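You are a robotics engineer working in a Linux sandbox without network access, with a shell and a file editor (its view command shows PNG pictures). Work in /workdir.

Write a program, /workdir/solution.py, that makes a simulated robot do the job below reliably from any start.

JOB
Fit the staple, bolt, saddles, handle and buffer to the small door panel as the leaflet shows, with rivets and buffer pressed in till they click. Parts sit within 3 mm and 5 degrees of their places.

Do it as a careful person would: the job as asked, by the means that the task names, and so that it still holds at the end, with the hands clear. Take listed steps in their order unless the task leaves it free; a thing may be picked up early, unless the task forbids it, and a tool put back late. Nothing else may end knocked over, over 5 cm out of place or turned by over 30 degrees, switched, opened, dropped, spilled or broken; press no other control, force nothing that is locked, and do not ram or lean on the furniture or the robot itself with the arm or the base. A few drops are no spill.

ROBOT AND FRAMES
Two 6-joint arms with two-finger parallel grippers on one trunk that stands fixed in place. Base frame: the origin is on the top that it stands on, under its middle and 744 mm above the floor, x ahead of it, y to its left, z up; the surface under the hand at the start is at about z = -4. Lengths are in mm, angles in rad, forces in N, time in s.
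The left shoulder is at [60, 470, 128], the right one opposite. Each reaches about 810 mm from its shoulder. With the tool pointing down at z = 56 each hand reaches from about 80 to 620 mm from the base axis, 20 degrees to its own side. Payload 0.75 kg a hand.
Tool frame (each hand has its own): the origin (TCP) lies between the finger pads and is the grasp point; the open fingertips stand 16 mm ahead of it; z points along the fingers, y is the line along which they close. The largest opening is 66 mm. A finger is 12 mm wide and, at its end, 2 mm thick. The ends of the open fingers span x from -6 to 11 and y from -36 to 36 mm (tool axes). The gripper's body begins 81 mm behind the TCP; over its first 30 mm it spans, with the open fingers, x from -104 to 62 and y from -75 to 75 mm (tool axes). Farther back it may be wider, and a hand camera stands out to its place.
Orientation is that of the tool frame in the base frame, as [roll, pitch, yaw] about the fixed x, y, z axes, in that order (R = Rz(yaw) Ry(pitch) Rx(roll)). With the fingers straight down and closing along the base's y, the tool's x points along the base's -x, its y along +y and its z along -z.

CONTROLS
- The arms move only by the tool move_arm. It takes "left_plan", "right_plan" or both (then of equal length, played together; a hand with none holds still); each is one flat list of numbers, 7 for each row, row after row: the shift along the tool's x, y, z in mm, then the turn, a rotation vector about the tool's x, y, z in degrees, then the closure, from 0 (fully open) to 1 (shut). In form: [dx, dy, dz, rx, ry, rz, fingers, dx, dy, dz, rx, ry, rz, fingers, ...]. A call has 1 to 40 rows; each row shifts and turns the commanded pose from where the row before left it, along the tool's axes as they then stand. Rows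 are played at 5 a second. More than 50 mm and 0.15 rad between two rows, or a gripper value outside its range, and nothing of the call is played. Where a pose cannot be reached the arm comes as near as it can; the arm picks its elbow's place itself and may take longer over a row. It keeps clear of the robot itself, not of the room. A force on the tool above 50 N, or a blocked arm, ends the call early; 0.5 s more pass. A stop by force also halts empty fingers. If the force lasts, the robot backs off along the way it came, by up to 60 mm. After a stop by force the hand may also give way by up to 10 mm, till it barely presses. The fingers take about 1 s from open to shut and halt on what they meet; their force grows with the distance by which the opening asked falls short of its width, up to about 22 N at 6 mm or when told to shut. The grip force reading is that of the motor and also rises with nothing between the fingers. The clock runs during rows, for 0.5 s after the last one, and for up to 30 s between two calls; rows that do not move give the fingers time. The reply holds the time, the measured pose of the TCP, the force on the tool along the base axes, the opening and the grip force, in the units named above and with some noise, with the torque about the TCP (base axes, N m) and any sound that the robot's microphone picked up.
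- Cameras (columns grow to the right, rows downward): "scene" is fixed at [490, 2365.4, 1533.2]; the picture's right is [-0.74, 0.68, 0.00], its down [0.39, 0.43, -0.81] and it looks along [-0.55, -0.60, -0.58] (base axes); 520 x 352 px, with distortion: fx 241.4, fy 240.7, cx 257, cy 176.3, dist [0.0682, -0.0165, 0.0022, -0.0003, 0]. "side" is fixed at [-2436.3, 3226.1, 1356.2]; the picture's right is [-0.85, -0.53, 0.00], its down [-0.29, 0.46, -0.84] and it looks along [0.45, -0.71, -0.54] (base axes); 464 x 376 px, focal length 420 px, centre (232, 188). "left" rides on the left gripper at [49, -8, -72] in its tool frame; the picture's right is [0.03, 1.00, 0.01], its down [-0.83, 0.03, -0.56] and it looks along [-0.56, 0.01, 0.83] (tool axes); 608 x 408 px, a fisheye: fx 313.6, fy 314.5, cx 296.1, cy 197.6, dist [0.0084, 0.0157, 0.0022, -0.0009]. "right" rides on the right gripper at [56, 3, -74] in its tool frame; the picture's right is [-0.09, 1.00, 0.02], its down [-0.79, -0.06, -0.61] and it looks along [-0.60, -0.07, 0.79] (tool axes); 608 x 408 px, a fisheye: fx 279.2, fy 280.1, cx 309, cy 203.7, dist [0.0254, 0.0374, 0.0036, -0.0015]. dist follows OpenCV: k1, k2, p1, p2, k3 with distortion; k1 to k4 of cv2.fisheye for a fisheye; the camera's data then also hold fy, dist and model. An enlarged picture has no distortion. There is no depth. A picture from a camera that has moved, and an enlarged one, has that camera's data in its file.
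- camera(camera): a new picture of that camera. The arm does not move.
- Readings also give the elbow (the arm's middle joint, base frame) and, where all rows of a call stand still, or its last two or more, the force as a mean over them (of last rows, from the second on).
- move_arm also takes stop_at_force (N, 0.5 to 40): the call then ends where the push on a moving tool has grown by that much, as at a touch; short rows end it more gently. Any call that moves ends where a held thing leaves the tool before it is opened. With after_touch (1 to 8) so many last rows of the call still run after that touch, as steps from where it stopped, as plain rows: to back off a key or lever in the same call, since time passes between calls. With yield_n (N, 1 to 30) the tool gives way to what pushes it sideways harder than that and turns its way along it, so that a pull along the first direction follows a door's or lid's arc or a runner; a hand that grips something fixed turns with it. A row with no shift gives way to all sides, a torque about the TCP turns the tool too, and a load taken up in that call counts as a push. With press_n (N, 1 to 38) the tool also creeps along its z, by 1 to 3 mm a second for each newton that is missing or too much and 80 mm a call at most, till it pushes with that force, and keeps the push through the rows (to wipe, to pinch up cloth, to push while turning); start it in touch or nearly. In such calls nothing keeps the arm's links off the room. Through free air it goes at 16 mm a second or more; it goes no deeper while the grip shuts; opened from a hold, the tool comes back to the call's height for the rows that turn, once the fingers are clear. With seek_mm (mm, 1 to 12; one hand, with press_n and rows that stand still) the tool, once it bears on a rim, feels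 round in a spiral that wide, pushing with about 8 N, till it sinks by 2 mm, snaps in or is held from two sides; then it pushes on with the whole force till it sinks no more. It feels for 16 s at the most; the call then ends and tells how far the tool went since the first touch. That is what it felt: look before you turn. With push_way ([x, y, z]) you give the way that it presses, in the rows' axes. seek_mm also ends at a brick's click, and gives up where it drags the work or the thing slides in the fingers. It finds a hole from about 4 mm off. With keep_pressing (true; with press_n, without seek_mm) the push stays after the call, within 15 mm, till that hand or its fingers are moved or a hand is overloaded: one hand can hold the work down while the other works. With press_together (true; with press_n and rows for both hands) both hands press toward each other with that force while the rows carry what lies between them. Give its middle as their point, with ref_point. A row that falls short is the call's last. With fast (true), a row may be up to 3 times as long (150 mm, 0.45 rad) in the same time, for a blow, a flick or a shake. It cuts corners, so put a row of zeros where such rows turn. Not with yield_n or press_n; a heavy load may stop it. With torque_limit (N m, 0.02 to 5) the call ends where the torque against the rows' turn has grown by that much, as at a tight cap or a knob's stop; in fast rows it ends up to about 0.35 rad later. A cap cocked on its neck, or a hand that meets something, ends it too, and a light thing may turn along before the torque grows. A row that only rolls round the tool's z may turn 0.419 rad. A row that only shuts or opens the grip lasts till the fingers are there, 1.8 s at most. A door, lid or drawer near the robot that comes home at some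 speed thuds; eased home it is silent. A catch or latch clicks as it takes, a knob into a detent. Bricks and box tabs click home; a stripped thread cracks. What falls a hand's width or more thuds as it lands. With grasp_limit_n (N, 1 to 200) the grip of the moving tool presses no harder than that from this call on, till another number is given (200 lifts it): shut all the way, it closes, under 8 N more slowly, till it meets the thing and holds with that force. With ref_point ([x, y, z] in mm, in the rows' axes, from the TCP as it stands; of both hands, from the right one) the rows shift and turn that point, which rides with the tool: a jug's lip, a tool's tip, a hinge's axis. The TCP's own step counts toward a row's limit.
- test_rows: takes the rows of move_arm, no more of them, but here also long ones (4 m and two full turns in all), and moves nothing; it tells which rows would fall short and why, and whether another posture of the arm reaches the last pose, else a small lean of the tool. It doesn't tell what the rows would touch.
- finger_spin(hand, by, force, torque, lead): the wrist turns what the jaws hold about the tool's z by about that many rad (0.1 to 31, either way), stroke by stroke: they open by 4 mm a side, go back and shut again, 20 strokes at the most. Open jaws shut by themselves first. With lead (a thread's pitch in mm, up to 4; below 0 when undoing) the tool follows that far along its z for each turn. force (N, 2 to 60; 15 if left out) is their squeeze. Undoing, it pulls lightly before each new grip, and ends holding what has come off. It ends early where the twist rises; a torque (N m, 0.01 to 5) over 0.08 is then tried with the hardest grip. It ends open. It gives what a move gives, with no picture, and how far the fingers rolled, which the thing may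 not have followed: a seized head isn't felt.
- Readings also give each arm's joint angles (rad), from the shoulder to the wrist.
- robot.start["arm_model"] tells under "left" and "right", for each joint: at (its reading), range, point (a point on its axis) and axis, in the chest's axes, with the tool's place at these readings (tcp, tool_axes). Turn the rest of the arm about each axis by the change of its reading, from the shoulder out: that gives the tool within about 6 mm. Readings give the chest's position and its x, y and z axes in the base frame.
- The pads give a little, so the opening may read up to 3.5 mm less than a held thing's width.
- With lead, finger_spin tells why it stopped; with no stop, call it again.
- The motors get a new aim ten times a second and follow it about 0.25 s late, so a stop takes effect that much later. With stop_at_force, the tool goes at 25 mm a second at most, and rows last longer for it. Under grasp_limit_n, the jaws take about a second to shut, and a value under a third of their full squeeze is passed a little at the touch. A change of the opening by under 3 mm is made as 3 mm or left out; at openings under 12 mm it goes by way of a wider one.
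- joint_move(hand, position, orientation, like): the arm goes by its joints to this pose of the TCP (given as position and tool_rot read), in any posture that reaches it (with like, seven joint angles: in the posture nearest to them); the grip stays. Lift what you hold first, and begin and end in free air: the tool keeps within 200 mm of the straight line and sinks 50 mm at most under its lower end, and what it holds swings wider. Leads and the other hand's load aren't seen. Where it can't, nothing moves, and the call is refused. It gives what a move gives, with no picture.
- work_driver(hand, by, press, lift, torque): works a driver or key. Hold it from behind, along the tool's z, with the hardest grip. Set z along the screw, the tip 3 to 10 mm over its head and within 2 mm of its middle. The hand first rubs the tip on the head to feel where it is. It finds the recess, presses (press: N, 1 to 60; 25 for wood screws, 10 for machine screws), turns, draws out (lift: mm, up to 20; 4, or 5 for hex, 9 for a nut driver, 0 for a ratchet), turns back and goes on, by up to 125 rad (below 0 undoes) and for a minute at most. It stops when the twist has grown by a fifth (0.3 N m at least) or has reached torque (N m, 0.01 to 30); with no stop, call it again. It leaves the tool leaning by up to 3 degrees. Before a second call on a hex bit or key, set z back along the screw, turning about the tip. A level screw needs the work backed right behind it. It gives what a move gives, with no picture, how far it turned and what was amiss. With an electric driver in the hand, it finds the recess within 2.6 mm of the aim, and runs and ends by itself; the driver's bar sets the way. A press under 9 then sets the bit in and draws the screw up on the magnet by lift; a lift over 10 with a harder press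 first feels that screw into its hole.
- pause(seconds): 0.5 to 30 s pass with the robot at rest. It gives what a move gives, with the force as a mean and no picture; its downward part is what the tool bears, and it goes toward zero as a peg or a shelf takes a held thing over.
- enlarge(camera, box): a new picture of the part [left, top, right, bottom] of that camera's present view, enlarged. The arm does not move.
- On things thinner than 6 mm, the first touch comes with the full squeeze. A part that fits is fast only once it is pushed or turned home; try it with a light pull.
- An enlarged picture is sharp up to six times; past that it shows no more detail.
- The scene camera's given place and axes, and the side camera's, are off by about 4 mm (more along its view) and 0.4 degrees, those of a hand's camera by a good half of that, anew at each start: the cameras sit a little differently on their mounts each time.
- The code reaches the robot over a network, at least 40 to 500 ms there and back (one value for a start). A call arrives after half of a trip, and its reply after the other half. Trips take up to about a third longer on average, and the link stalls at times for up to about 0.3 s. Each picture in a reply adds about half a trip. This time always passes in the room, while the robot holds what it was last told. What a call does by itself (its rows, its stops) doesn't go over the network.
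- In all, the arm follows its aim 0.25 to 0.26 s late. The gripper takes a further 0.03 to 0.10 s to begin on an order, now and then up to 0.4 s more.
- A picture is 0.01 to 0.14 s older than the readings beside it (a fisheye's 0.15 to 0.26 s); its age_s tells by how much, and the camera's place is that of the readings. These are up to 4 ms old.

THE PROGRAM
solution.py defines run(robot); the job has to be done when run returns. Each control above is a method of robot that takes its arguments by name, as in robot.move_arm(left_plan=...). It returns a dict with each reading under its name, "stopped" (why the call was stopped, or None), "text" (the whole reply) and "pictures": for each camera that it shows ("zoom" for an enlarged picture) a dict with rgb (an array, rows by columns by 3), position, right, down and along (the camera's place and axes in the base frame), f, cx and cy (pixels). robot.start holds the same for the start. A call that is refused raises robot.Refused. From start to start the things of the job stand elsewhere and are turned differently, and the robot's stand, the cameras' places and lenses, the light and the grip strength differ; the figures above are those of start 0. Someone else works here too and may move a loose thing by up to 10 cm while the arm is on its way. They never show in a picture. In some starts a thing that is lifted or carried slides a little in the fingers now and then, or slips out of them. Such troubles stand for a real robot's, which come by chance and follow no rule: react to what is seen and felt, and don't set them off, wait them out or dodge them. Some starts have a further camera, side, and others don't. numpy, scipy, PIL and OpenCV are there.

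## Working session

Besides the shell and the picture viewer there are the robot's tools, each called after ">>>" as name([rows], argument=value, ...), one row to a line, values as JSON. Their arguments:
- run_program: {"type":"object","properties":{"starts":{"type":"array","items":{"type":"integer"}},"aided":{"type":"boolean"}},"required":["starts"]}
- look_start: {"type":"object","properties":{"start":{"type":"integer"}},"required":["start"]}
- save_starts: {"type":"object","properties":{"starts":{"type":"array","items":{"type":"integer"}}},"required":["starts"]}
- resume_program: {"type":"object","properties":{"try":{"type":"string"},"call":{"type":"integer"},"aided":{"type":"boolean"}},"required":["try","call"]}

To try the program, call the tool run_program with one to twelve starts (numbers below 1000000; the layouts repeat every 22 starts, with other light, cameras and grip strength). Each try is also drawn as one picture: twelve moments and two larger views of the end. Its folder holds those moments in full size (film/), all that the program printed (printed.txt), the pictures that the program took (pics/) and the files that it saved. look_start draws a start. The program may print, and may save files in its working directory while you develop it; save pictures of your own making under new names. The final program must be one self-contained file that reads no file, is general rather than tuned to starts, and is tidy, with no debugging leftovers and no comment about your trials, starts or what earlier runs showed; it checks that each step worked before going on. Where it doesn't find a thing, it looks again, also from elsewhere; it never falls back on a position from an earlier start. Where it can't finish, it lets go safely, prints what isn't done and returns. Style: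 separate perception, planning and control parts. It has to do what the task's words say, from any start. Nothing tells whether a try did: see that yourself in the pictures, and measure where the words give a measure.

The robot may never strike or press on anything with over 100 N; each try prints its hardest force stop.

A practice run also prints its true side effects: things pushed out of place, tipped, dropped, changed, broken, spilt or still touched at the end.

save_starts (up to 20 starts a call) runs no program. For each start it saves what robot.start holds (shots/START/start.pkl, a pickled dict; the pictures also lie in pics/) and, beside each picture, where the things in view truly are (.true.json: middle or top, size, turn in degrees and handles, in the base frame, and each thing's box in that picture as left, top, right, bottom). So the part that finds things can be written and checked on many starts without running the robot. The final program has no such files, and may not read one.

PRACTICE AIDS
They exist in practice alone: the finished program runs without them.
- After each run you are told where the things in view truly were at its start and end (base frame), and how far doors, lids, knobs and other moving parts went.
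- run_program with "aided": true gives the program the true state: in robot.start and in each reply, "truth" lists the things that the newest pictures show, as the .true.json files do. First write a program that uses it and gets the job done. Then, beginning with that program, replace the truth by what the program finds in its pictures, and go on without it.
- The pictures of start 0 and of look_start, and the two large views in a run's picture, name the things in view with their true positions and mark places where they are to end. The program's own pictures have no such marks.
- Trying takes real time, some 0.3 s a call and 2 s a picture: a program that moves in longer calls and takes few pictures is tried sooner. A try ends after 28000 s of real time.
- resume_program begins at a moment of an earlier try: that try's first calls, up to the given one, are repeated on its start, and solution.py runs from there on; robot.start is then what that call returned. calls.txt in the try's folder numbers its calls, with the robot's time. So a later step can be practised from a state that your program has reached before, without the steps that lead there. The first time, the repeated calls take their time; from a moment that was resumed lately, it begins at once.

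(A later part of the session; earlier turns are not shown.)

```bash
cd /workdir && ls && wc -l src/*.py && cat src/00_head.py src/10_shapes.py
```

```text
dev
pics
runs
shots
solution.py
src
start0
tools
   171 src/00_head.py
   265 src/10_shapes.py
   267 src/20_camera.py
   212 src/30_recognition.py
   235 src/40_bench.py
   288 src/50_planning.py
   137 src/60_control.py
   452 src/70_job.py
  2027 total
"""Fits the staple, bolt, saddles, handle, rivets and buffer to the small door panel.

Both arms are first calibrated against the panel's holes. Then the bench is surveyed and the parts
are fitted in the leaflet's order; each one is measured in the hand before it is set down and is
looked at again afterwards. Lengths are in mm, angles in rad, poses are 4 x 4 matrices.
"""
import contextlib
import copy
import itertools
from dataclasses import dataclass
from functools import cached_property

import cv2
import numpy as np
from scipy import ndimage
from scipy.optimize import least_squares
from scipy.spatial import ConvexHull
from scipy.spatial.transform import Rotation

SIDES = ("right", "left")
DEG = np.pi / 180
UP = np.array([0.0, 0.0, 1.0])


class Setback(Exception):
    """A step did not work out; it may be tried again after a new look."""


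# ======================================================================================
# Geometry
# ======================================================================================

def turn(axis, angle):
    """Rotation(s) about the x, y or z axis (0, 1, 2)."""
    angle = np.asarray(angle, float)
    i, j = (axis + 1) % 3, (axis + 2) % 3
    out = np.zeros(angle.shape + (3, 3))
    out[..., axis, axis] = 1
    out[..., i, i] = out[..., j, j] = np.cos(angle)
    out[..., j, i] = np.sin(angle)
    out[..., i, j] = -np.sin(angle)
    return out


def pose(rotation=None, position=(0, 0, 0)):
    rotation = np.eye(3) if rotation is None else rotation
    position = np.asarray(position, float)
    out = np.zeros(np.broadcast_shapes(rotation.shape[:-2], position.shape[:-1]) + (4, 4))
    out[..., :3, :3], out[..., :3, 3], out[..., 3, 3] = rotation, position, 1
    return out


def invert(frame):
    back = np.swapaxes(frame[..., :3, :3], -1, -2)
    return pose(back, -(back @ frame[..., :3, 3:])[..., 0])


def apply(frame, points):
    """Points (one, or rows of them) moved by one pose or by a stack of poses."""
    points = np.asarray(points, float)
    if points.ndim == 1:
        return frame[..., :3, :3] @ points + frame[..., :3, 3]
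    return points @ np.swapaxes(frame[..., :3, :3], -1, -2) + frame[..., None, :3, 3]


def shifted(frame, offset):
    return pose(frame[..., :3, :3], frame[..., :3, 3] + offset)


def from_twist(twist):
    """Pose from a shift and a rotation vector."""
    return pose(Rotation.from_rotvec(twist[3:]).as_matrix(), twist[:3])


def to_twist(frame):
    return np.concatenate([frame[..., :3, 3], Rotation.from_matrix(frame[..., :3, :3]).as_rotvec()], -1)


def nudged(frame, twist, pivot):
    """The pose after a shift and a turn about a pivot, both given in the outer frame."""
    return shifted(from_twist(twist) @ shifted(frame, -pivot), pivot)


def norm(vectors):
    return np.linalg.norm(vectors, axis=-1)


def unit(vectors):
    vectors = np.asarray(vectors, float)
    return vectors / np.maximum(norm(vectors), 1e-9)[..., None]


def angle_between(a, b):
    return np.arccos(np.clip((unit(a) * unit(b)).sum(-1), -1, 1))


def swing(a, b):
    """Rotation vector of the shortest turn that takes direction a to direction b."""
    return unit(np.cross(a, b)) * angle_between(a, b)


def grid(*axes):
    """All combinations of the given values, one array for each."""
    return [values.ravel() for values in np.meshgrid(*axes, indexing="ij")]


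class Kinematics:
    """One six-joint arm with a spherical wrist, elbow up and wrist bent forward."""

    def __init__(self, start, side):
        model = start["arm_model"][side]
        points = np.array(model["point"])
        upper = points[3] - points[1]
        self.sign = np.sign(model["axis"][0][2])
        self.shoulder = points[1] + np.round(start["chest position"])
        self.upper, self.fore = norm(upper), norm(points[5] - points[3])
        self.hand = norm(model["tcp"] - points[5])
        ahead = turn(2, self.sign * model["at"][0])[:, 0]
        self.crank = np.arctan2(upper @ ahead, upper[2]) - model["at"][1]
        limits = np.delete(model["range"], 2, axis=0)
        self.low = np.maximum(limits[:, 0] + 0.08, [-9, -9, self.crank + 0.3, -2.3, 0.3, -9])
        self.high = np.minimum(limits[:, 1] - 0.08, [9, 9, 2.85, 2.3, 2.05, 9])

    def frames(self, q):
        """Elbow, wrist, the six joint axes and the tool's pose."""
        q = np.moveaxis(np.asarray(q, float), -1, 0)
        waist = turn(2, self.sign * q[0])
        fore = waist @ turn(1, q[1] + q[2])
        rolled = fore @ turn(2, self.sign * q[3])
        tool = rolled @ turn(1, q[4]) @ turn(2, self.sign * q[5])
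        elbow = self.shoulder + self.upper * (waist @ turn(1, q[1] + self.crank))[..., 2]
        wrist = elbow + self.fore * fore[..., 2]
        axes = np.stack([self.sign * waist[..., 2], waist[..., 1], waist[..., 1],
                         self.sign * fore[..., 2], rolled[..., 1], self.sign * tool[..., 2]], -2)
        return elbow, wrist, axes, pose(tool, wrist + self.hand * tool[..., 2])

    def forward(self, q):
        return self.frames(q)[3]

    def inverse(self, tool):
        """Joint angles for tool poses; a pose out of reach gives a stretched arm."""
        x, y, z = np.moveaxis(tool[..., :3, 3] - self.hand * tool[..., :3, 2] - self.shoulder, -1, 0)
        cosine = (x * x + y * y + z * z - self.upper ** 2 - self.fore ** 2) / (2 * self.upper * self.fore)
        bend, heading = np.arccos(np.clip(cosine, -1, 1)), np.arctan2(y, x)
        lean = (np.arctan2(np.hypot(x, y), z)
                - np.arctan2(self.fore * np.sin(bend), self.upper + self.fore * np.cos(bend)))
        m = np.swapaxes(turn(2, heading) @ turn(1, lean + bend), -1, -2) @ tool[..., :3, :3]
        return np.stack([self.sign * heading, lean - self.crank, bend + self.crank,
                         self.sign * np.arctan2(m[..., 1, 2], m[..., 0, 2]),
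                         np.arccos(np.clip(m[..., 2, 2], -1, 1)),
                         self.sign * np.arctan2(m[..., 2, 1], -m[..., 2, 0])], -1)

    def slack(self, q):
        """Distance to the nearest joint limit or singular posture; below 0 when beyond it."""
        return np.minimum(q - self.low, self.high - q).min(-1)

    def jacobian(self, q, point):
        """Shift of a point on the tool and turn of the tool, for each joint."""
        elbow, wrist, axes, _ = self.frames(q)
        origins = np.array([self.shoulder, self.shoulder, elbow, wrist, wrist, wrist])
        return np.hstack([np.cross(axes, point - origins), axes]).T

    def gravity(self, q):
        """Torque of the arm's own weight on each joint, in N m."""
        elbow, wrist, _, tool = self.frames(q)
        links = ((2, 7.7, self.shoulder + 0.65 * (elbow - self.shoulder)),
                 (3, 12.5, (elbow + wrist) / 2), (6, 9.5, wrist + 120 * tool[:3, 2]))
        torque = np.zeros(6)
        for joints, weight, centre in links:
            torque[:joints] -= weight * self.jacobian(q, centre)[2, :joints] / 1000
        return torque
# ======================================================================================
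# The things of the job, at size factor 1, and the hand. Shapes are lists of convex pieces.
# ======================================================================================

def ring(radius, z=0.0):
    angle = np.arange(24) * 15 * DEG
    return np.column_stack([radius * np.cos(angle), radius * np.sin(angle), np.full(24, z)])


def lathe(*profile):
    return np.vstack([ring(radius, z) for radius, z in profile])


def rounded(x0, x1, y0, y1, z, corner):
    centres = [(x1 - corner, y1 - corner), (x0 + corner, y1 - corner),
               (x0 + corner, y0 + corner), (x1 - corner, y0 + corner)]
    return np.vstack([ring(corner, z)[np.arange(6 * k, 6 * k + 7, 2) % 24] + [x, y, 0]
                      for k, (x, y) in enumerate(centres)])


def block(xs, ys, zs):
    return np.column_stack(grid(xs, ys, zs)).astype(float)


def chain(sections):
    return [np.vstack(pair) for pair in zip(sections, sections[1:])]


def mirrored(pieces):
    return pieces + [piece * [-1, 1, 1] for piece in pieces]


# Panel frame: on its top face, in the middle of the left saddle, x along the bolt.
PANEL_HOLES = np.array([[36, -52, 0], [84, -52, 0], [0, 23, 0], [0, -23, 0], [111, 23, 0], [111, -23, 0],
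                        [-83, 19, 0], [-83, -89, 0], [107, -105, 0]], float)
PANEL_PIPS = np.vstack([block((24.3, 95.7), -52, 0), block((39, 81), (-66.7, -37.3), 0),
                        block((0, 111), (-35.7, 35.7), 0), block((-13.7, 13.7, 97.3, 124.7), (-21, 21), 0),
                        block(-83, (-101.7, 31.7), 0), block((-96.7, -69.3), (-87, 17), 0)])
# Loops round its three screws, and short stretches of its edges.
PANEL_MARKS = ([ring(3.2) + [140, y, 0] for y in (-120, -45, 50)]
               + [block((x, x + 3), y, 0) for x in range(-145, 155, 29) for y in (-135, 65)]
               + [block(x, (y, y + 3), 0) for x in (-155, 158) for y in range(-125, 60, 29)])
PANEL_MIDDLE = np.array([6.0, -35.0, 0.0])
PANEL_TOP = 30.0
PANEL_IN_JIG = ([block((-155, 158), (-135, 65), (-30, 0)), block((-170, 163), (-151, 81), (-30, -22))]
                + [block(xs, (-146, 76), (-30, -8)) for xs in ((-166, -112), (95, 163))])

# Tool frame: the middle of the fingertips' edge, and the sections of a shut finger.
FINGERTIP = np.array([3.3, 0.0, 16.5])
FINGER = [block((-1.7, 8.3), (0, 1.5), 16.5), block((-23.5, 19.5), (5, 23.5), -35),
          block((-30, 28.5), (6, 25), -50), block((-28, 25), (6, 25), -60)]


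def studded(*spans):
    """Points all over a box, under 20 mm apart."""
    return block(*(np.linspace(low, high, int((high - low) / 20) + 2) for low, high in spans))


# The gripper's rail, its two cameras and the wrist.
HAND = np.vstack([studded((-20, 19), (-75, 75), (-98, -70)), studded((44, 63), (-19, 19), (-95, -70)),
                  studded((-112, -40), (-24, 24), (-135, -88)), lathe(*((35, z) for z in range(-225, -110, 22)))[::3]])
# Base frame: two points on the axis of the mast that stands between the arms.
MAST = np.array([[7.0, 0, 60], [-190, 0, 750]])


def finger_points(narrowest, widest):
    """Points on the fingers at all openings between two widths."""
    cuts = []
    for depth in (0, 4, 9, 16, 25, 36, 51, 66):
        xs = np.linspace(-1.7 - 0.42 * depth, 8.3 + max(0.215 * depth, 0.6 * depth - 20), 3 + min(depth // 9, 3))
        ys = np.linspace(narrowest / 2 + 0.1 * depth, widest / 2 + min(1.5 + 0.43 * depth, 25), 3)
        cuts.append(block(xs, np.append(ys, -ys), FINGERTIP[2] - depth))
    return np.vstack(cuts)


def hand_pieces(width):
    fingers = [(piece + [0, width / 2, 0]) * [1, sign, 1] for piece in chain(FINGER) for sign in (-1, 1)]
    return fingers, [HAND[ConvexHull(HAND).vertices]]


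@dataclass(eq=False)
class Grip:
    """One way to hold a part: the tool's pose in the part's frame. Not every grip can seat it."""
    tool: np.ndarray
    width: float
    opening: float
    cost: float
    seats: bool

    @cached_property
    def fingers(self):
        return finger_points(self.width + 5, self.opening)

    def likeness(self, other):
        return np.exp(-4 * ((self.tool - other.tool)[:3, :3] ** 2).sum())

    def fits(self, width):
        """Whether shut fingers read as if they held the part in this way; their pads give."""
        return max(self.width - 5, 0.2 * self.width) < width < self.width + 2


def grips(point, depth, headings, leans, width, openings, cost=0.0, seats=True, rolls=(0,)):
    """Grips on a lying part, with a point of it between the fingers at some depth behind their tips."""
    return [(np.array(point), depth, turn(2, heading * DEG) @ turn(1, np.pi - lean * DEG) @ turn(0, roll * DEG),
             width, opening, cost + 8 / opening + abs(roll) / 8, seats)
            for heading, lean, roll, opening in itertools.product(headings, leans, rolls, openings)]


def awkward_grips(head, head_width, middle, length, depth):
    """Grips that get a pin out of a corner: askew on its head, or end to end."""
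    leans = np.arange(-45, 46, 15)
    found = grips((0, 0, head), depth, (0, 180), leans, head_width, (12, 7), 0.5, False)
    found += grips((0, 0, head), depth, (-14, 14, 166, 194), leans, head_width, (10,), 4, False)
    for skew in (-15, 0, 15):
        found += grips((0, -skew / 7.5, middle), depth - 0.5, (90 + skew, 270 + skew), leans[1:-1], length, (7,),
                       6 + abs(skew) / 10, False)
    return found


class Kind:
    """A kind of part at the size that it has here.

    Its outline is made by solids, by sheets (thin plates of which only the nearer face shows)
    and by the rims of holes. Sheets and rims are given by their top loop. The entry is the height
    over its seat at which a part begins to be guided into it. Pins (rivets and the buffer) lie on
    their side, are gripped with the fingertips on the table and are let go while they stand proud.
    Upsets are the other faces that it may rest on, and the spare grips take it up from those.
    The reach is how far from the shoulder an arm still lifts it with ease.
    """
    PLATE = 2.0

    def __init__(self, name, colour, scale, holds, solids, sheets=(), rims=(), turns=2, lean=0.0, entry=2.2,
                 proud=0.0, reach=650.0, upsets=(), spare=()):
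        self.name, self.colour, self.scale, self.turns, self.entry = name, colour, scale, turns, scale * entry
        self.solids, self.sheets, self.rims = ([scale * piece for piece in group] for group in (solids, sheets, rims))
        self.pieces = [np.vstack([top, top - self.PLATE * scale * UP]) for top in self.sheets] + self.solids
        self.points = np.vstack(self.pieces + self.rims)
        self.middle = (self.points.min(0) + self.points.max(0)) / 2
        self.radius = norm(self.points - self.middle).max()
        self.symmetries = pose(turn(2, np.arange(turns) * 2 * np.pi / turns))
        self.is_pin, self.proud, self.reach = lean > 0, proud, reach
        self.lying = turn(1, lean * DEG)
        self.faces = [self.lying] + [turn(axis, angle * DEG) for axis, angle in upsets]
        self.grips = [Grip(pose(self.lying.T @ rotation, scale * point) @ pose(None, depth * UP - FINGERTIP),
                           scale * width, scale * width + opening, *rest)
                      for point, depth, rotation, width, opening, *rest in [*holds, *spare]]
        for grip in self.grips[:len(holds) * self.is_pin]:
            tips = apply(self.resting(self.lying, np.zeros(3)) @ grip.tool, grip.fingers)
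            grip.tool = shifted(grip.tool, -tips[:, 2].min() * self.lying[2])

    @cached_property
    def probes(self):
        return np.vstack([studded(*zip(piece.min(0), piece.max(0))) for piece in self.pieces])

    @cached_property
    def seated(self):
        """What shows of the part when it is in its seat."""
        return Kind(self.name, self.colour, self.scale, [], [self.solids[0] / self.scale]) if self.is_pin else self

    def aligned(self, frame, reference):
        """Of the poses that look like this one, the nearest to a reference."""
        between = frame[:3, :3].T @ reference[:3, :3]
        angle = np.arctan2(between[1, 0] - between[0, 1], between[0, 0] + between[1, 1])
        notch = 2 * np.pi / self.turns
        return frame @ pose(turn(2, angle if self.is_pin else notch * round(angle / notch)))

    def rolled_level(self, frame):
        """The same pose; a pin's is rolled about its axis till its y axis is level."""
        return frame @ pose(turn(2, self.is_pin * np.arctan2(-frame[2, 1], -frame[2, 0])))

    def distance(self, frame, reference):
        """How far any point of the part is from where it would be in a reference pose."""
        return norm(apply(self.aligned(frame, reference), self.points) - apply(reference, self.points)).max()

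    def resting(self, rotation, spot):
        """Pose(s) of the part with these rotations, its middle over a spot on a level surface."""
        lowest = (self.points @ rotation[..., 2, :, None]).min((-1, -2))
        return pose(rotation, spot - rotation @ self.middle * [1, 1, 0] - lowest[..., None] * UP)


def catalogue(scale):
    """The kinds of parts by name. A pin's origin is under its head, the bolt's on its axis."""
    leans, all_round = np.arange(-40, 41, 10), np.arange(0, 360, 20)
    quarter, half = np.linspace(0, np.pi / 2, 5), np.linspace(0, np.pi, 13)
    along_x = turn(1, np.pi / 2).T

    eye = np.vstack([block((-1.5, 1.5), (-11, 11), 2)]
                    + [block((-1.5, 1.5), 11 * np.cos(a), 15 + 11 * np.sin(a)) for a in half])
    staple = Kind("staple", "steel", scale,
                  grips((0, 0, 15), 8, (90, 270), leans, 3, (16,)) + grips((0, 0, 14), 6, (0, 180), leans, 22, (12,), 1.5),
                  [eye], [rounded(-33, 33, -12, 12, 2, 5)], mirrored([ring(2.8, 2) + [24, 0, 0]]),
                  upsets=((0, 94), (1, 143)),
                  spare=(grips((0, 0, 16), 5, (90, 270), (-85, -60, 60, 85), 3, (16,), 3, False)
                         + grips((0, 0, 3), 4, (0, 180), all_round, 24, (12,), 4, False)))

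    arch = [[(7.7, 0), (9.2, 2)], [(5.7, 3), (7.7, 4)]] + [[(r * np.cos(a), 6.1 + r * np.sin(a)) for r in (5.7, 7.7)]
                                                           for a in quarter]
    saddle = Kind("saddle", "steel", scale, grips((0, 0, 5.5), 2.3, (90, 270), (-20, -10, 0, 10, 20), 15.4, (12,)),
                  mirrored(chain([np.vstack([block(x, (-11, 11), z) for x, z in cut]) for cut in arch])),
                  mirrored([np.maximum(rounded(0, 33, -11, 11, 2, 3), [8.5, -11, 0])]),
                  mirrored([ring(2.8, 2) + [23, 0, 0]]), entry=8, upsets=((0, 90), (1, 159)),
                  spare=(grips((0, 0, 9), 2, (90, 270), (-65, -50, 50, 65), 15.4, (12,), 3, False)
                         + grips((0, 0, 6), 4, (0, 180), all_round, 22, (12,), 4, False)))

    tube = ([ring(4.4, 2) + [37, 0, 0]] + [(ring(4.4) + [11, 0, 0]) @ turn(1, a) + [26, 0, 20] for a in quarter]
            + [ring(4.4) @ along_x + [0, 0, 31]])
    foot = np.vstack([rounded(29, 64, -11, 11, z, 5) for z in (0, 2)])
    handle = Kind("handle", "black", scale, grips((0, 0, 31), 9, (0, 180), leans, 8.8, (16,), rolls=(-25, 0, 25)),
                  mirrored([foot, lathe((7, 2), (4.4, 6)) + [37, 0, 0]] + chain(tube)),
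                  rims=mirrored([ring(2.8, 2) + [54, 0, 0]]), upsets=((0, 103),),
                  spare=(grips((0, 0, 31), 2.5, (0, 180), (0,), 8.8, (8,), 4, False, (-100, -85, 85, 100))
                         + [grip for x in (-37, 37)
                            for grip in grips((x, 0, 13), 3, (90, 270), (-75, -62, -55, 55, 62, 75), 8.8, (9,), 3, False)]))

    hasp = np.vstack([block((-15, 15), (-5, -71), 0.8), block((-10, 10), -81, 0.8)])
    slot = np.vstack([ring(2.75, 0.8) - [0, 41, 0], block((-2.75, 2.75), -65.4, 0.8)])
    bolt = Kind("bolt", "steel", scale,
                [grip for y in (-15, -23, -31) for grip in grips((0, y, 0), 3.7, (90, 270), leans, 30, (14, 8), -y / 8 - 1.8)]
                + [grip for x in (-27, 27) for grip in grips((x, 0, 0), 4.5, (0, 180), leans, 10, (14,), 4)],
                [lathe((4.4, -94.7), (5, -94.1), (5, 104.7), (4.4, 105.3)) @ along_x,
                 lathe((6.2, -16), (6.2, 16)) @ along_x, block((-10, 10), (-81, -79), (-6.3, -1.2))],
                [hasp], [slot], turns=1, entry=21, reach=605)

    rivet = Kind("rivet", "brass", scale,
                 grips((0, 0, 1.75), 3.3, (0,), (-39, -34, -29, -24), 11, (12, 7))
                 + grips((0, 0, -10), 3.2, (0, 180), (0,), 5, (7,), 4, False, (-20, 0, 20))
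                 + awkward_grips(1.75, 11, -6.1, 21.8, 4.3),
                 [lathe((5.5, 0), (5.5, 3.5), (4.2, 4.8)), lathe((2.5, 0), (2.5, -15), (1.1, -17))],
                 turns=36, lean=78.6, entry=17, proud=5.3, upsets=((1, 180),),
                 spare=grips((0, 0, -7), 3, (0, 180), all_round, 5, (10,), 8, False))
    buffer = Kind("buffer", "red", scale,
                  grips((0, 0, 6), 5, (0,), (-40, -35), 18, (12, 7)) + awkward_grips(5, 18, 2, 22, 5),
                  [lathe((9, 0), (9, 10), (7, 13)), lathe((3.5, 0), (3.5, -7.45), (2.2, -9))],
                  turns=36, lean=90, entry=9, proud=2.2, upsets=((1, 180), (1, 53)),
                  spare=grips((0, 0, 4), 3, (0, 180), all_round, 18, (10,), 8, False))
    return {kind.name: kind for kind in (staple, saddle, handle, bolt, rivet, buffer)}


def furniture(scale):
    """The rivet rack and the bolt's stand, which are screwed to the bench."""
    holes = np.vstack([block((-60, -30, 0, 30), (-16, 16), 16), block((-73, 73), (-25, 25), 16)])
    rack = Kind("rack", "wood", scale, [], [block((-78, 78), (-30, 30), (0, 16))],
                rims=[ring(2.8) + hole for hole in holes] + [ring(3.8) + [62, 0, 16]])
    cleats = mirrored([block((37, 58), (30, 42), (0, 16))]) + [block((-16, 16), (-37.5, -29.5), (0, 16))]
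    stand = Kind("stand", "wood", scale, [], [block((-65, 65), (-54, 54), (0, 6))] + cleats,
                 rims=[ring(3) + screw for screw in block((-60, 60), (-49, 49), 6)] + [cleat[1::2] for cleat in cleats])
    return rack, stand


@dataclass(eq=False)
class Seat:
    """The place of one part, in the panel's frame."""
    name: str
    position: tuple
    yaw: float = 0.0


def rivet_seats(*holes):
    return [Seat("rivet", PANEL_HOLES[hole] + Kind.PLATE * UP) for hole in holes]


STEPS = ([Seat("staple", (60, -52, 0))], rivet_seats(0, 1), [Seat("bolt", (60, 0, 6.2))],
         [Seat("saddle", (x, 0, 0), np.pi / 2) for x in (0, 111)], rivet_seats(2, 3), rivet_seats(4, 5),
         [Seat("handle", (-83, -35, 0), np.pi / 2)], rivet_seats(6, 7), [Seat("buffer", PANEL_HOLES[8])])
SEATS = [seat for step in STEPS for seat in step]
```

```bash
cd /workdir && cat src/20_camera.py src/30_recognition.py
```

```text
# ======================================================================================
# Perception: pictures and calibration
# ======================================================================================

class Photo:
    """An enlarged picture of a hand's camera, with the arm's readings at that time."""

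    def __init__(self, picture, side, q, width, calibration):
        self.rgb, self.f = picture["rgb"], picture["f"]
        self.centre = np.array([picture["cx"], picture["cy"]]) - 0.5
        self.side, self.q, self.width = side, q, width
        self.edge_maps = {}
        self.locate(calibration)

    def locate(self, calibration):
        self.tool = calibration.tool(self.side, self.q)
        self.camera = self.tool @ calibration.mount(self.side)
        self.eye = self.camera[:3, 3]

    def correct(self, offset):
        self.tool, self.camera, self.eye = shifted(self.tool, offset), shifted(self.camera, offset), self.eye + offset

    def without(self, pieces, frame, margin):
        """The same photo with a shape, and so many mm round it, masked."""
        photo = copy.copy(self)
        outside = cv2.distanceTransform(1 - self.cover(pieces, frame), cv2.DIST_L2, 3)
        photo.hidden, photo.edge_maps = self.hidden | (outside <= margin * self.density(frame[:3, 3])), {}
        return photo

    def project(self, points):
        local = (points - self.eye) @ self.camera[:3, :3]
        return self.centre + self.f * local[..., :2] / np.maximum(local[..., 2:], 1.0)

    def cast(self, pixels, height):
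        """Where the rays through these pixels meet a level plane."""
        flat = (np.asarray(pixels, float) - self.centre) / self.f
        rays = np.concatenate([flat, np.ones(flat.shape[:-1] + (1,))], -1) @ self.camera[:3, :3].T
        return self.eye + rays * ((height - self.eye[2]) / np.minimum(rays[..., 2], -1e-3))[..., None]

    def inside(self, pixels, border=2):
        return ((pixels > border) & (pixels < np.array(self.rgb.shape[1::-1]) - 1 - border)).all(-1)

    def density(self, point):
        """Pixels per mm at a point."""
        return self.f / max((point - self.eye) @ self.camera[:3, 2], 1.0)

    def sample(self, image, pixels):
        cells = np.clip(np.round(pixels), 0, np.array(image.shape[1::-1]) - 1).astype(int)
        return image[cells[..., 1], cells[..., 0]]

    def shows(self, points):
        pixels = self.project(points)
        return self.inside(pixels) & (self.sample(self.hidden, pixels) == 0)

    def cover(self, pieces, frame):
        """Mask of the pixels that a shape covers."""
        mask = np.zeros(self.rgb.shape[:2], np.uint8)
        for piece in pieces:
            pixels = np.clip(self.project(apply(frame, piece)), -9000, 9000)
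            cv2.fillConvexPoly(mask, cv2.convexHull(np.round(pixels).astype(np.int32)), 1)
        return mask

    @cached_property
    def hidden(self):
        """Mask of the hand's own fingers."""
        return cv2.dilate(self.cover(hand_pieces(self.width)[0], self.tool), disc(3 + self.f / 130))

    @cached_property
    def tone(self):
        return cv2.GaussianBlur(self.rgb.astype(np.float32), (0, 0), 0.8)

    @cached_property
    def grain(self):
        """Strength of the edges that the camera's noise alone makes."""
        tone = (self.tone[:-4:8] + self.tone[2:-2:8] + self.tone[4::8]) / 3
        return 0.1 + np.median(norm(tone[:, 4:-2] - tone[:, 2:-4] - (tone[:, 6:] - tone[:, :-6]) / 3))

    def streaks(self, shrink):
        """For eight directions, how clear an edge across it passes near each pixel of a shrunk picture."""
        if shrink not in self.edge_maps:
            small = cv2.resize(self.tone, None, fx=1 / shrink, fy=1 / shrink, interpolation=cv2.INTER_AREA)
            small = np.log(small + 20)
            small = 2.5 * small - 1.5 * small.mean(2, keepdims=True)
            slope = (cv2.Sobel(small, -1, 1, 0) + 1j * cv2.Sobel(small, -1, 0, 1)) / 8
            doubled = (slope ** 2).sum(2)
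            clear, heading = abs(doubled) / (abs(doubled) + 0.06 ** 2), np.angle(doubled)
            maps = np.array([cv2.dilate(clear * np.exp(3 * np.cos(heading - k * np.pi / 4) - 3), np.ones((3, 3)))
                             for k in range(8)])
            hidden = cv2.resize(self.hidden, small.shape[1::-1], interpolation=cv2.INTER_NEAREST) > 0
            maps[:, [0, -1]] = maps[:, :, [0, -1]] = maps[:, hidden] = 0.25
            self.edge_maps[shrink] = maps
        return self.edge_maps[shrink]


def disc(radius):
    return cv2.getStructuringElement(cv2.MORPH_ELLIPSE, (2 * int(radius) + 1,) * 2)


def stated_camera(picture):
    axes = np.array([picture["right"], picture["down"], picture["along"]]).T
    return pose(Rotation.from_matrix(axes).as_matrix(), picture["position"])


def stated_tool(reply, side):
    return pose(Rotation.from_euler("xyz", reply[side + "_tool_rot"]).as_matrix(), reply[side + "_position"])


def dark_dots(photo, darkness=0.5):
    """Centres of the small dark spots that lie on an even background: holes and screw heads."""
    grey = cv2.GaussianBlur(photo.rgb.astype(np.float32).mean(2), (0, 0), 0.6)
    ground = cv2.morphologyEx(cv2.GaussianBlur(grey, (0, 0), 1.5), cv2.MORPH_CLOSE, np.ones((41, 41)))
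    count, labels, stats, _ = cv2.connectedComponentsWithStats((grey < darkness * ground).astype(np.uint8))
    dots = []
    for label in range(1, count):
        x, y, w, h, area = stats[label]
        corners = np.array([[x, y], [x + w, y + h]])
        if area < max(8, 0.5 * w * h) or max(w, h) > 3 * min(w, h) or not photo.inside(corners, 5).all():
            continue
        window = np.s_[y - 4:y + h + 4, x - 4:x + w + 4]
        patch, core = grey[window], (labels[window] == label).astype(np.uint8)
        near = cv2.dilate(core, np.ones((5, 5))) > 0
        ring = patch[(cv2.dilate(core, np.ones((7, 7))) > 0) & ~near]
        bright, dark = np.median(ring), patch[core > 0].min()
        if ring.std() > 0.16 * bright or dark > (darkness + 0.1) * bright:
            continue
        weight = np.clip(((bright - patch) / (bright - dark) - 0.2) / 0.4, 0, 1) * near
        dots.append(np.array(ndimage.center_of_mass(weight))[::-1] + [x - 4, y - 4])
    return np.reshape(dots, (-1, 2))


def match_pattern(points, pattern, tolerance, stretch):
    """Finds a flat pattern among points, at any turn and within a stretch of its size.

    Gives the indices of the matched pattern points and of their partners.
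    """
    seen, model = points[:, :2] @ [1, 1j], pattern[:, :2] @ [1, 1j]
    best, nothing = 0.0, np.zeros(0, int)
    found = nothing, nothing
    first, second = np.nonzero(~np.eye(len(seen), dtype=bool))
    for a, b in itertools.combinations(range(len(model)), 2):
        ratio = (seen[first] - seen[second]) / (model[a] - model[b])
        keep = abs(abs(ratio) - 1) < stretch
        if not keep.any():
            continue
        laid = seen[first[keep], None] + ratio[keep, None] * (model - model[a])
        gaps = abs(laid[:, :, None] - seen)
        score = np.clip(1 - (gaps.min(2) / tolerance) ** 2, 0, 1).sum(1)
        if score.max() > best:
            best, gap = score.max(), gaps[score.argmax()]
            hit = np.nonzero(gap.min(1) < tolerance)[0]
            found = hit, gap.argmin(1)[hit]
    return found


def lay_pattern(pattern, points):
    """Level pose and size factor that lay a flat pattern on its points."""
    seen, model = points[:, :2] @ [1, 1j], pattern[:, :2] @ [1, 1j]
    ratio, origin = np.polyfit(model, seen, 1)
    return pose(turn(2, np.angle(ratio)), [origin.real, origin.imag, points[:, 2].mean()]), abs(ratio)


class Calibration:
    """Where the tools and cameras truly are, and the panel's pose and size, from views of its holes."""

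    # Spread of each arm's errors: joint zeros, base shift, base tilt, camera shift, camera turn, flex.
    ARM_SPREAD = np.array([.025, .01, .01, .05, .05, .05, 3, 3, 3, .008, .008,
                           2.5, 2.5, 4, .004, .004, .003, .002, .002])
    # Spread of the panel's x, y, z, yaw and size factor about their first estimate.
    PANEL_SPREAD = np.array([50, 50, 30, 0.2, 0.1])

    def __init__(self, start):
        self.arms = {side: Kinematics(start, side) for side in SIDES}
        self.mounts = {side: invert(stated_tool(start, side)) @ stated_camera(start["pictures"][side])
                       for side in SIDES}
        self.errors = {side: np.zeros(len(self.ARM_SPREAD)) for side in SIDES}
        self.placing = None
        self.sightings = []

    @property
    def panel(self):
        return pose(turn(2, self.placing[3]), self.placing[:3])

    @property
    def scale(self):
        return self.placing[4]

    @property
    def holes(self):
        return apply(self.panel, PANEL_HOLES * self.scale)

    def base(self, side):
        error = self.errors[side]
        return nudged(pose(), np.append(error[6:11], 0), self.arms[side].shoulder)

    def mount(self, side):
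        return self.mounts[side] @ from_twist(self.errors[side][11:17])

    def offsets(self, side, q):
        error = self.errors[side]
        offsets = np.zeros_like(q) + error[:6]
        offsets[..., 1] += error[17] * (np.sin(q[..., 1]) + 0.6 * np.sin(q[..., 1] + q[..., 2]))
        offsets[..., 2] += error[18] * np.sin(q[..., 1] + q[..., 2])
        return offsets

    def tool(self, side, q):
        """True tool pose(s) at these joint readings."""
        return self.base(side) @ self.arms[side].forward(q + self.offsets(side, q))

    def joints(self, side, tool):
        """Joint readings at which the tool truly has these pose(s)."""
        q = self.arms[side].inverse(invert(self.base(side)) @ tool)
        return q - self.offsets(side, q)

    def views(self, side):
        return sum(photo.side == side for photo, _, _ in self.sightings)

    def learn(self, photo):
        """Takes in the panel's holes that a photo shows; tells whether there were enough."""
        dots = dark_dots(photo)
        if len(dots) < 4:
            return False
        if self.views(photo.side) < 3:
            scale, height = (1.0, PANEL_TOP - 5) if self.placing is None else (self.scale, self.placing[2])
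            spots = photo.cast(dots, height)
            holes, partners = match_pattern(spots, PANEL_HOLES * scale, 13, 0.2)
            if len(holes) < 6:
                return False
            _, flat = cv2.findHomography(PANEL_HOLES[holes, :2], dots[partners], cv2.RANSAC, 1.0)
            holes, partners = holes[flat[:, 0] > 0], partners[flat[:, 0] > 0]
            if len(holes) < 6:
                return False
            if self.placing is None:
                frame, _ = lay_pattern(PANEL_HOLES[holes], spots[partners])
                self.placing = np.array([*frame[:3, 3], to_twist(frame)[5], 1.0])
        else:
            gaps = norm(self.holes[:, None] - photo.cast(dots, self.placing[2]))
            holes = np.nonzero(gaps.min(1) < 9)[0]
            partners = gaps.argmin(1)[holes]
            if len(holes) < 4:
                return False
        self.sightings.append((photo, holes, dots[partners]))
        self._solve()
        return True

    def _solve(self):
        """Adjusts all errors at once. Each view's own reading noise is allowed for by weighting."""
        first = self.placing.copy()
        weights = []
        for photo, holes, _ in self.sightings:
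            points = self.holes[holes]
            noise = [(photo.project(apply(nudged(pose(), step, photo.eye), points)) - photo.project(points)).ravel()
                     for step in np.diag([0.13] * 3 + [4e-4] * 3)]
            spread = np.transpose(noise) @ noise + 0.15 ** 2 * np.eye(2 * len(holes))
            weights.append(np.linalg.inv(np.linalg.cholesky(spread)))

        def residuals(x):
            self.placing = first + x[:5] * self.PANEL_SPREAD
            self.errors = dict(zip(SIDES, x[5:].reshape(2, -1) * self.ARM_SPREAD))
            parts, points = [x], self.holes
            for (photo, holes, pixels), weight in zip(self.sightings, weights):
                photo.locate(self)
                parts.append(weight @ (photo.project(points[holes]) - pixels).ravel())
            return np.concatenate(parts)

        x = np.concatenate([np.zeros(5)] + [self.errors[side] / self.ARM_SPREAD for side in SIDES])
        x = least_squares(residuals, x, method="lm", max_nfev=6 * len(x)).x
        residuals(least_squares(residuals, x, loss="soft_l1", f_scale=3, max_nfev=4).x)
# ======================================================================================
# Perception: finding parts by colour and fitting their outlines to edges
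# ======================================================================================

@dataclass(eq=False)
class Sighting:
    """A part as one or more photos show it. Support is the share of its outline that lies on edges."""
    kind: Kind
    pose: np.ndarray
    support: float
    shown: float

    @property
    def middle(self):
        return apply(self.pose, self.kind.middle)


def outline(photo, kind, frame, count):
    """Points on the visible outline of a part, their pixels and normals, and the share that is in view."""
    below = apply(invert(frame), photo.eye)[2] < 0
    loops = [loop - below * kind.PLATE * kind.scale * UP for loop in kind.sheets + kind.rims]
    shapes = kind.solids + loops
    corners = apply(frame, np.vstack(shapes))
    pixels = np.clip(photo.project(corners), -9000, 9000).astype(np.float32)
    firsts = np.cumsum([0] + [len(shape) for shape in shapes])
    hulls = [cv2.convexHull(pixels[a:b], returnPoints=False)[:, 0] + a for a, b in zip(firsts, firsts[1:])]
    body = np.zeros(photo.rgb.shape[:2], np.uint8)
    for hull in hulls[:len(kind.pieces)]:
        cv2.fillConvexPoly(body, np.round(16 * pixels[hull]).astype(np.int32), 1, shift=4)
    tails, heads = np.concatenate(hulls), np.concatenate([np.append(hull[1:], hull[0]) for hull in hulls])
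    strokes = pixels[heads] - pixels[tails]
    run = np.append(0, np.cumsum(norm(strokes) + 1e-6))
    share, stroke = np.modf(np.interp((np.arange(3 * count) + 0.5) * run[-1] / (3 * count), run, range(len(run))))
    stroke = stroke.astype(int)
    points = corners[tails[stroke]] + share[:, None] * (corners[heads] - corners[tails])[stroke]
    normals, pixels = unit(strokes[stroke, ::-1] * [1, -1]), photo.project(points)
    free = (photo.sample(body, pixels + 1.7 * normals) == 0) | (tails[stroke] >= firsts[len(kind.pieces)])
    inside = photo.inside(pixels, 5)
    seen = np.nonzero(free & inside & (photo.sample(photo.hidden, pixels) == 0))[0]
    shown = inside.mean() * len(seen) / max((free & inside).sum(), 1)
    seen = seen[np.linspace(0, len(seen) - 1, min(count, len(seen))).astype(int)]
    return points[seen], pixels[seen], normals[seen], shown


def edges_across(photo, pixels, normals, reach):
    """Offsets and strengths (0 to 1) of the clearest edges on short lines across an outline."""
    steps = np.arange(-reach - 4, reach + 5)
    lines = (pixels[:, None] + normals[:, None] * steps[:, None]).astype(np.float32)
    along = (normals[:, None, ::-1] * [1, -1]).astype(np.float32)
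    tones = sum(cv2.remap(photo.tone, lines + k * along, None, cv2.INTER_LINEAR, borderMode=cv2.BORDER_REPLICATE)
                for k in (-2, 0, 2)) / 3
    jump = norm(tones[:, 4:-2] - tones[:, 2:-4] - (tones[:, 6:] - tones[:, :-6]) / 3)
    before, here, after = jump[:, :-2], jump[:, 1:-1], jump[:, 2:]
    peaks = here * ((here > before) & (here >= after))
    offsets = steps[4:-4] + (peaks > 0) * 0.5 * (before - after) / np.minimum(before + after - 2 * here, -1e-6)
    best = np.argsort(-peaks, 1)[:, :4]
    peaks, offsets = np.take_along_axis(peaks, best, 1), np.take_along_axis(offsets, best, 1)
    return offsets, peaks ** 2 / (peaks ** 2 + (4 * photo.grain) ** 2 + 0.1 * peaks[:, :1] ** 2)


def refine(photos, kind, guess, spread, slack=1.5, expected=None, pivot=None, axes=np.eye(3)):
    """Draws a part's pose onto the edges in the photos, from up to about twice the slack (mm) away.

    The spread tells how far it may shift along, and turn about, the axes through the pivot.
    """
    expected = guess if expected is None else expected
    pivot = apply(expected, kind.middle) if pivot is None else pivot
    stiffness = np.kron(np.eye(2), axes.T) / np.array(spread)[:, None]
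    frame = guess
    for tolerance in np.geomspace(slack, 0.1, 12):
        strayed = stiffness @ to_twist(shifted(frame, -pivot) @ invert(shifted(expected, -pivot)))
        rows, gaps, support, shown = [stiffness], [-strayed], [], []
        for photo in photos:
            points, pixels, normals, share = outline(photo, kind, frame, 160)
            if len(points) < 12:
                continue
            width = np.clip(tolerance * photo.density(pivot), 0.9, 20)
            offsets, strengths = edges_across(photo, pixels, normals, int(3 * width) + 2)
            weights = strengths * np.exp(-0.5 * (offsets / width) ** 2)
            total = weights.sum(1)
            trust = np.sqrt(total / (total + 0.2) * 60 * share / len(points)) / width
            pull = np.column_stack([photo.f * normals, ((photo.centre - pixels) * normals).sum(1)])
            pull = pull @ photo.camera[:3, :3].T / ((points - photo.eye) @ photo.camera[:3, 2])[:, None]
            rows.append(trust[:, None] * np.hstack([pull, np.cross(points - pivot, pull)]))
            gaps.append(trust * (weights * offsets).sum(1) / (total + 1e-9))
            support.append(weights.max(1).mean())
            shown.append(share)
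        if not shown:
            return Sighting(kind, guess, 0.0, 0.0)
        frame = nudged(frame, np.linalg.lstsq(np.vstack(rows), np.concatenate(gaps), rcond=None)[0], pivot)
    return Sighting(kind, frame, np.average(support, weights=shown), max(shown))


def best_guesses(photo, kind, frames, shifts, step, count):
    """Of all the poses, each with all the shifts, those whose outline runs along most edges."""
    shrink = max(1, round(step * photo.density(frames[0, :3, 3]) / 2))
    streaks = photo.streaks(shrink)
    moves = (shifts @ photo.camera[:3, :3]).astype(np.float32)

    def score(points, bins, moves):
        local = points[:, None] + moves
        scaled = local[..., :2] * (np.float32(photo.f / shrink) / np.maximum(local[..., 2:], 1))
        cells = np.clip(scaled + np.float32((photo.centre + 0.5) / shrink), 0, streaks.shape[1] - 1).astype(int)
        return streaks[bins[:, None], cells[..., 1], cells[..., 0]].mean(0)

    guesses = []
    for frame in frames:
        points, _, normals, shown = outline(photo, kind, frame, 72)
        if len(points) < 24:
            continue
        points = apply(invert(photo.camera), points).astype(np.float32)
        bins = np.round(np.arctan2(normals[:, 1], normals[:, 0]) * 8 / np.pi).astype(int) % 8
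        likely = np.argsort(-score(points[::4], bins[::4], moves))[:40]
        scores = score(points, bins, moves[likely]) * min(1, 0.4 + shown)
        guesses.append((scores.max(), shifted(frame, shifts[likely[scores.argmax()]])))
    return sorted(guesses, key=lambda guess: -guess[0])[:count]


def guess_lying(photo, kind, face, spot, reach, count=4):
    """Likely poses of a part that lies on a face, within reach of a spot on a level surface."""
    step = np.clip(kind.radius / 25, 1.0, 3.0)
    around = np.pi if kind.turns == 2 and face is kind.lying else 2 * np.pi
    rotations = turn(2, np.arange(0, around, 2.2 * step / kind.radius)) @ face
    span = np.arange(-reach, reach + step, 1.2 * step)
    shifts = block(span, span, 0)
    return best_guesses(photo, kind, kind.resting(rotations, spot), shifts[norm(shifts) <= reach], step, count)


def find_anyhow(photos, kind, point):
    """The part near a point, in whatever attitude and at whatever height, from two close photos."""
    step = np.clip(kind.radius / 22, 1.0, 3.5)
    count = 3000 if kind.turns < 3 else 500
    rotations = Rotation.random(count, random_state=0).as_matrix()
    tilts = Rotation.from_rotvec(np.random.default_rng(0).normal(0, 0.13, (count, 3))).as_matrix()
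    faces = np.array(kind.faces)[np.arange(count) % len(kind.faces)]
    rotations = np.vstack([rotations, turn(2, np.linspace(0, 2 * np.pi, count)) @ tilts @ faces])
    span = np.arange(-7, 7.1) * 1.3 * step
    across = block(span, span, 0) @ photos[0].camera[:3, :3].T
    guesses = []
    for score, frame in best_guesses(photos[0], kind, pose(rotations, point - rotations @ kind.middle), across, step, 150):
        along = np.arange(-30, 30, step)[:, None] * unit(apply(frame, kind.middle) - photos[0].eye)
        guesses += [(score + more, guess) for more, guess in best_guesses(photos[1], kind, frame[None], along, step, 1)]
    sightings = []
    for _, guess in sorted(guesses, key=lambda guess: -guess[0])[:20]:
        seen = refine(photos, kind, guess, (10, 10, 10, 0.3, 0.3, 0.3), 1.3 * step)
        seen.support = np.mean([refine([photo], kind, seen.pose, (1, 1, 1, 0.01, 0.01, 0.01), 0.7).support
                                for photo in photos])
        sightings.append(seen)
    return max(sightings, key=lambda seen: seen.support * min(1, 0.4 + seen.shown), default=None)


def find_held(photos, kind, held):
    """The part in the hand that took the first photo. It may have slid or turned between the pads."""
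    tool = photos[0].tool
    axes, pivot = tool[:3, :3], apply(tool, FINGERTIP - 4 * UP)
    step = np.clip(kind.radius / 40, 0.7, 1.5)
    frames = np.array([nudged(tool @ held, np.append(np.zeros(3), angle * DEG * axes[:, 1]), pivot)
                       for angle in range(-48, 49, 4)])
    span = np.arange(-9, 9.1, step)
    slid = [frame for _, frame in best_guesses(photos[0], kind, frames, block(span, 0, span) @ axes.T, step, 3)]
    sightings = [refine(photos, kind, guess, (1, 0.7, 1, 0.012, 0.06, 0.012), 1.2, pivot=pivot, axes=axes)
                 for guess in [tool @ held] + slid]
    return max(sightings, key=lambda seen: seen.support + 0.05 * (seen is sightings[0]))


def lying_spread(kind):
    """How far a lying part may be off a guess; the long bolt may rest aslant on something."""
    return (20, 20, 8, 0.2, 0.1, 0.3) if kind.name == "bolt" else (20, 20, 0.5, 0.02, 0.02, 0.5)


def tint(rgb, table):
    """For each material, how clearly (above 0) colours differ from the table's in its way."""
    red, green, blue = np.moveaxis(np.log((rgb + 8) / (table + 8)), -1, 0)
    yellow = (red + green) / 2 - blue + np.maximum(green - 0.15, 0) - 0.05
    return {"steel": np.minimum(blue - red - 0.13, blue - 0.1),
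            "black": np.minimum(blue - red - 0.13, -red - 0.4),
            "red": red - green - 0.25,
            "brass": np.minimum(yellow, green - red + 0.3 + np.maximum(green - blue - 0.2, 0))}


def certainty(photo, seen, table):
    """Support of a sighting, raised or lowered by how clearly it has its material's colour."""
    cover = photo.cover(seen.kind.pieces, seen.pose)
    border = cv2.dilate(cover, disc(3 * min(photo.density(seen.middle), 8))) - cover
    inner, outer = (photo.tone[(mask > 0) & (photo.hidden == 0)] for mask in (cover, border))
    if not len(inner) or not len(outer):
        return 0.0
    grounds = [table, np.median(outer, 0)] if seen.kind.colour == "brass" else [table]
    clarity = min(np.percentile(tint(inner, ground)[seen.kind.colour], 55) for ground in grounds)
    return seen.support + min(clarity, 0.25) - 0.3 * (clarity < 0)


def coloured_spots(photo, table, density):
    """Pixels in the middle of part-sized patches of each material's colour."""
    tints, spots = tint(photo.tone, table), []
    for colour in ("steel", "black", "red"):
        mask = ((tints[colour] > 0) & (photo.hidden == 0)).astype(np.uint8)
        mask = cv2.morphologyEx(mask, cv2.MORPH_CLOSE, disc(1.5 * density))
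        wide = cv2.distanceTransform(mask, cv2.DIST_L2, 3) > 22 * density
        mask &= cv2.distanceTransform((~wide).astype(np.uint8), cv2.DIST_L2, 3) > 33 * density
        mask = cv2.morphologyEx(mask, cv2.MORPH_OPEN, disc(2.2 * density))
        mask = cv2.morphologyEx(mask, cv2.MORPH_CLOSE, disc(7 * density))
        _, _, stats, centres = cv2.connectedComponentsWithStats(mask)
        spots += [(colour, centre) for centre, area in zip(centres[1:], stats[1:, 4])
                  if area > (80 if colour == "red" else 250) * density ** 2]
    ground = cv2.medianBlur(photo.rgb, 2 * int(15 * density) + 1).astype(np.float32)
    shine = np.clip(np.minimum(tints["brass"], tint(photo.tone, ground)["brass"]), 0, 0.3) * (photo.hidden == 0)
    shine = cv2.GaussianBlur(shine, (0, 0), 5 * density) * (5 * density) ** 2
    xx, xy, yy = (cv2.Sobel(shine, -1, 2 - k, k) / 4 for k in range(3))
    bump = -(xx + yy) / 2 - 1.2 * np.hypot((xx - yy) / 2, xy)
    rows, columns = np.nonzero((bump > 0.002) & (bump == cv2.dilate(bump, disc(9 * density))))
    return spots + [("brass", np.array([columns[k], rows[k]], float)) for k in np.argsort(-bump[rows, columns])]
```

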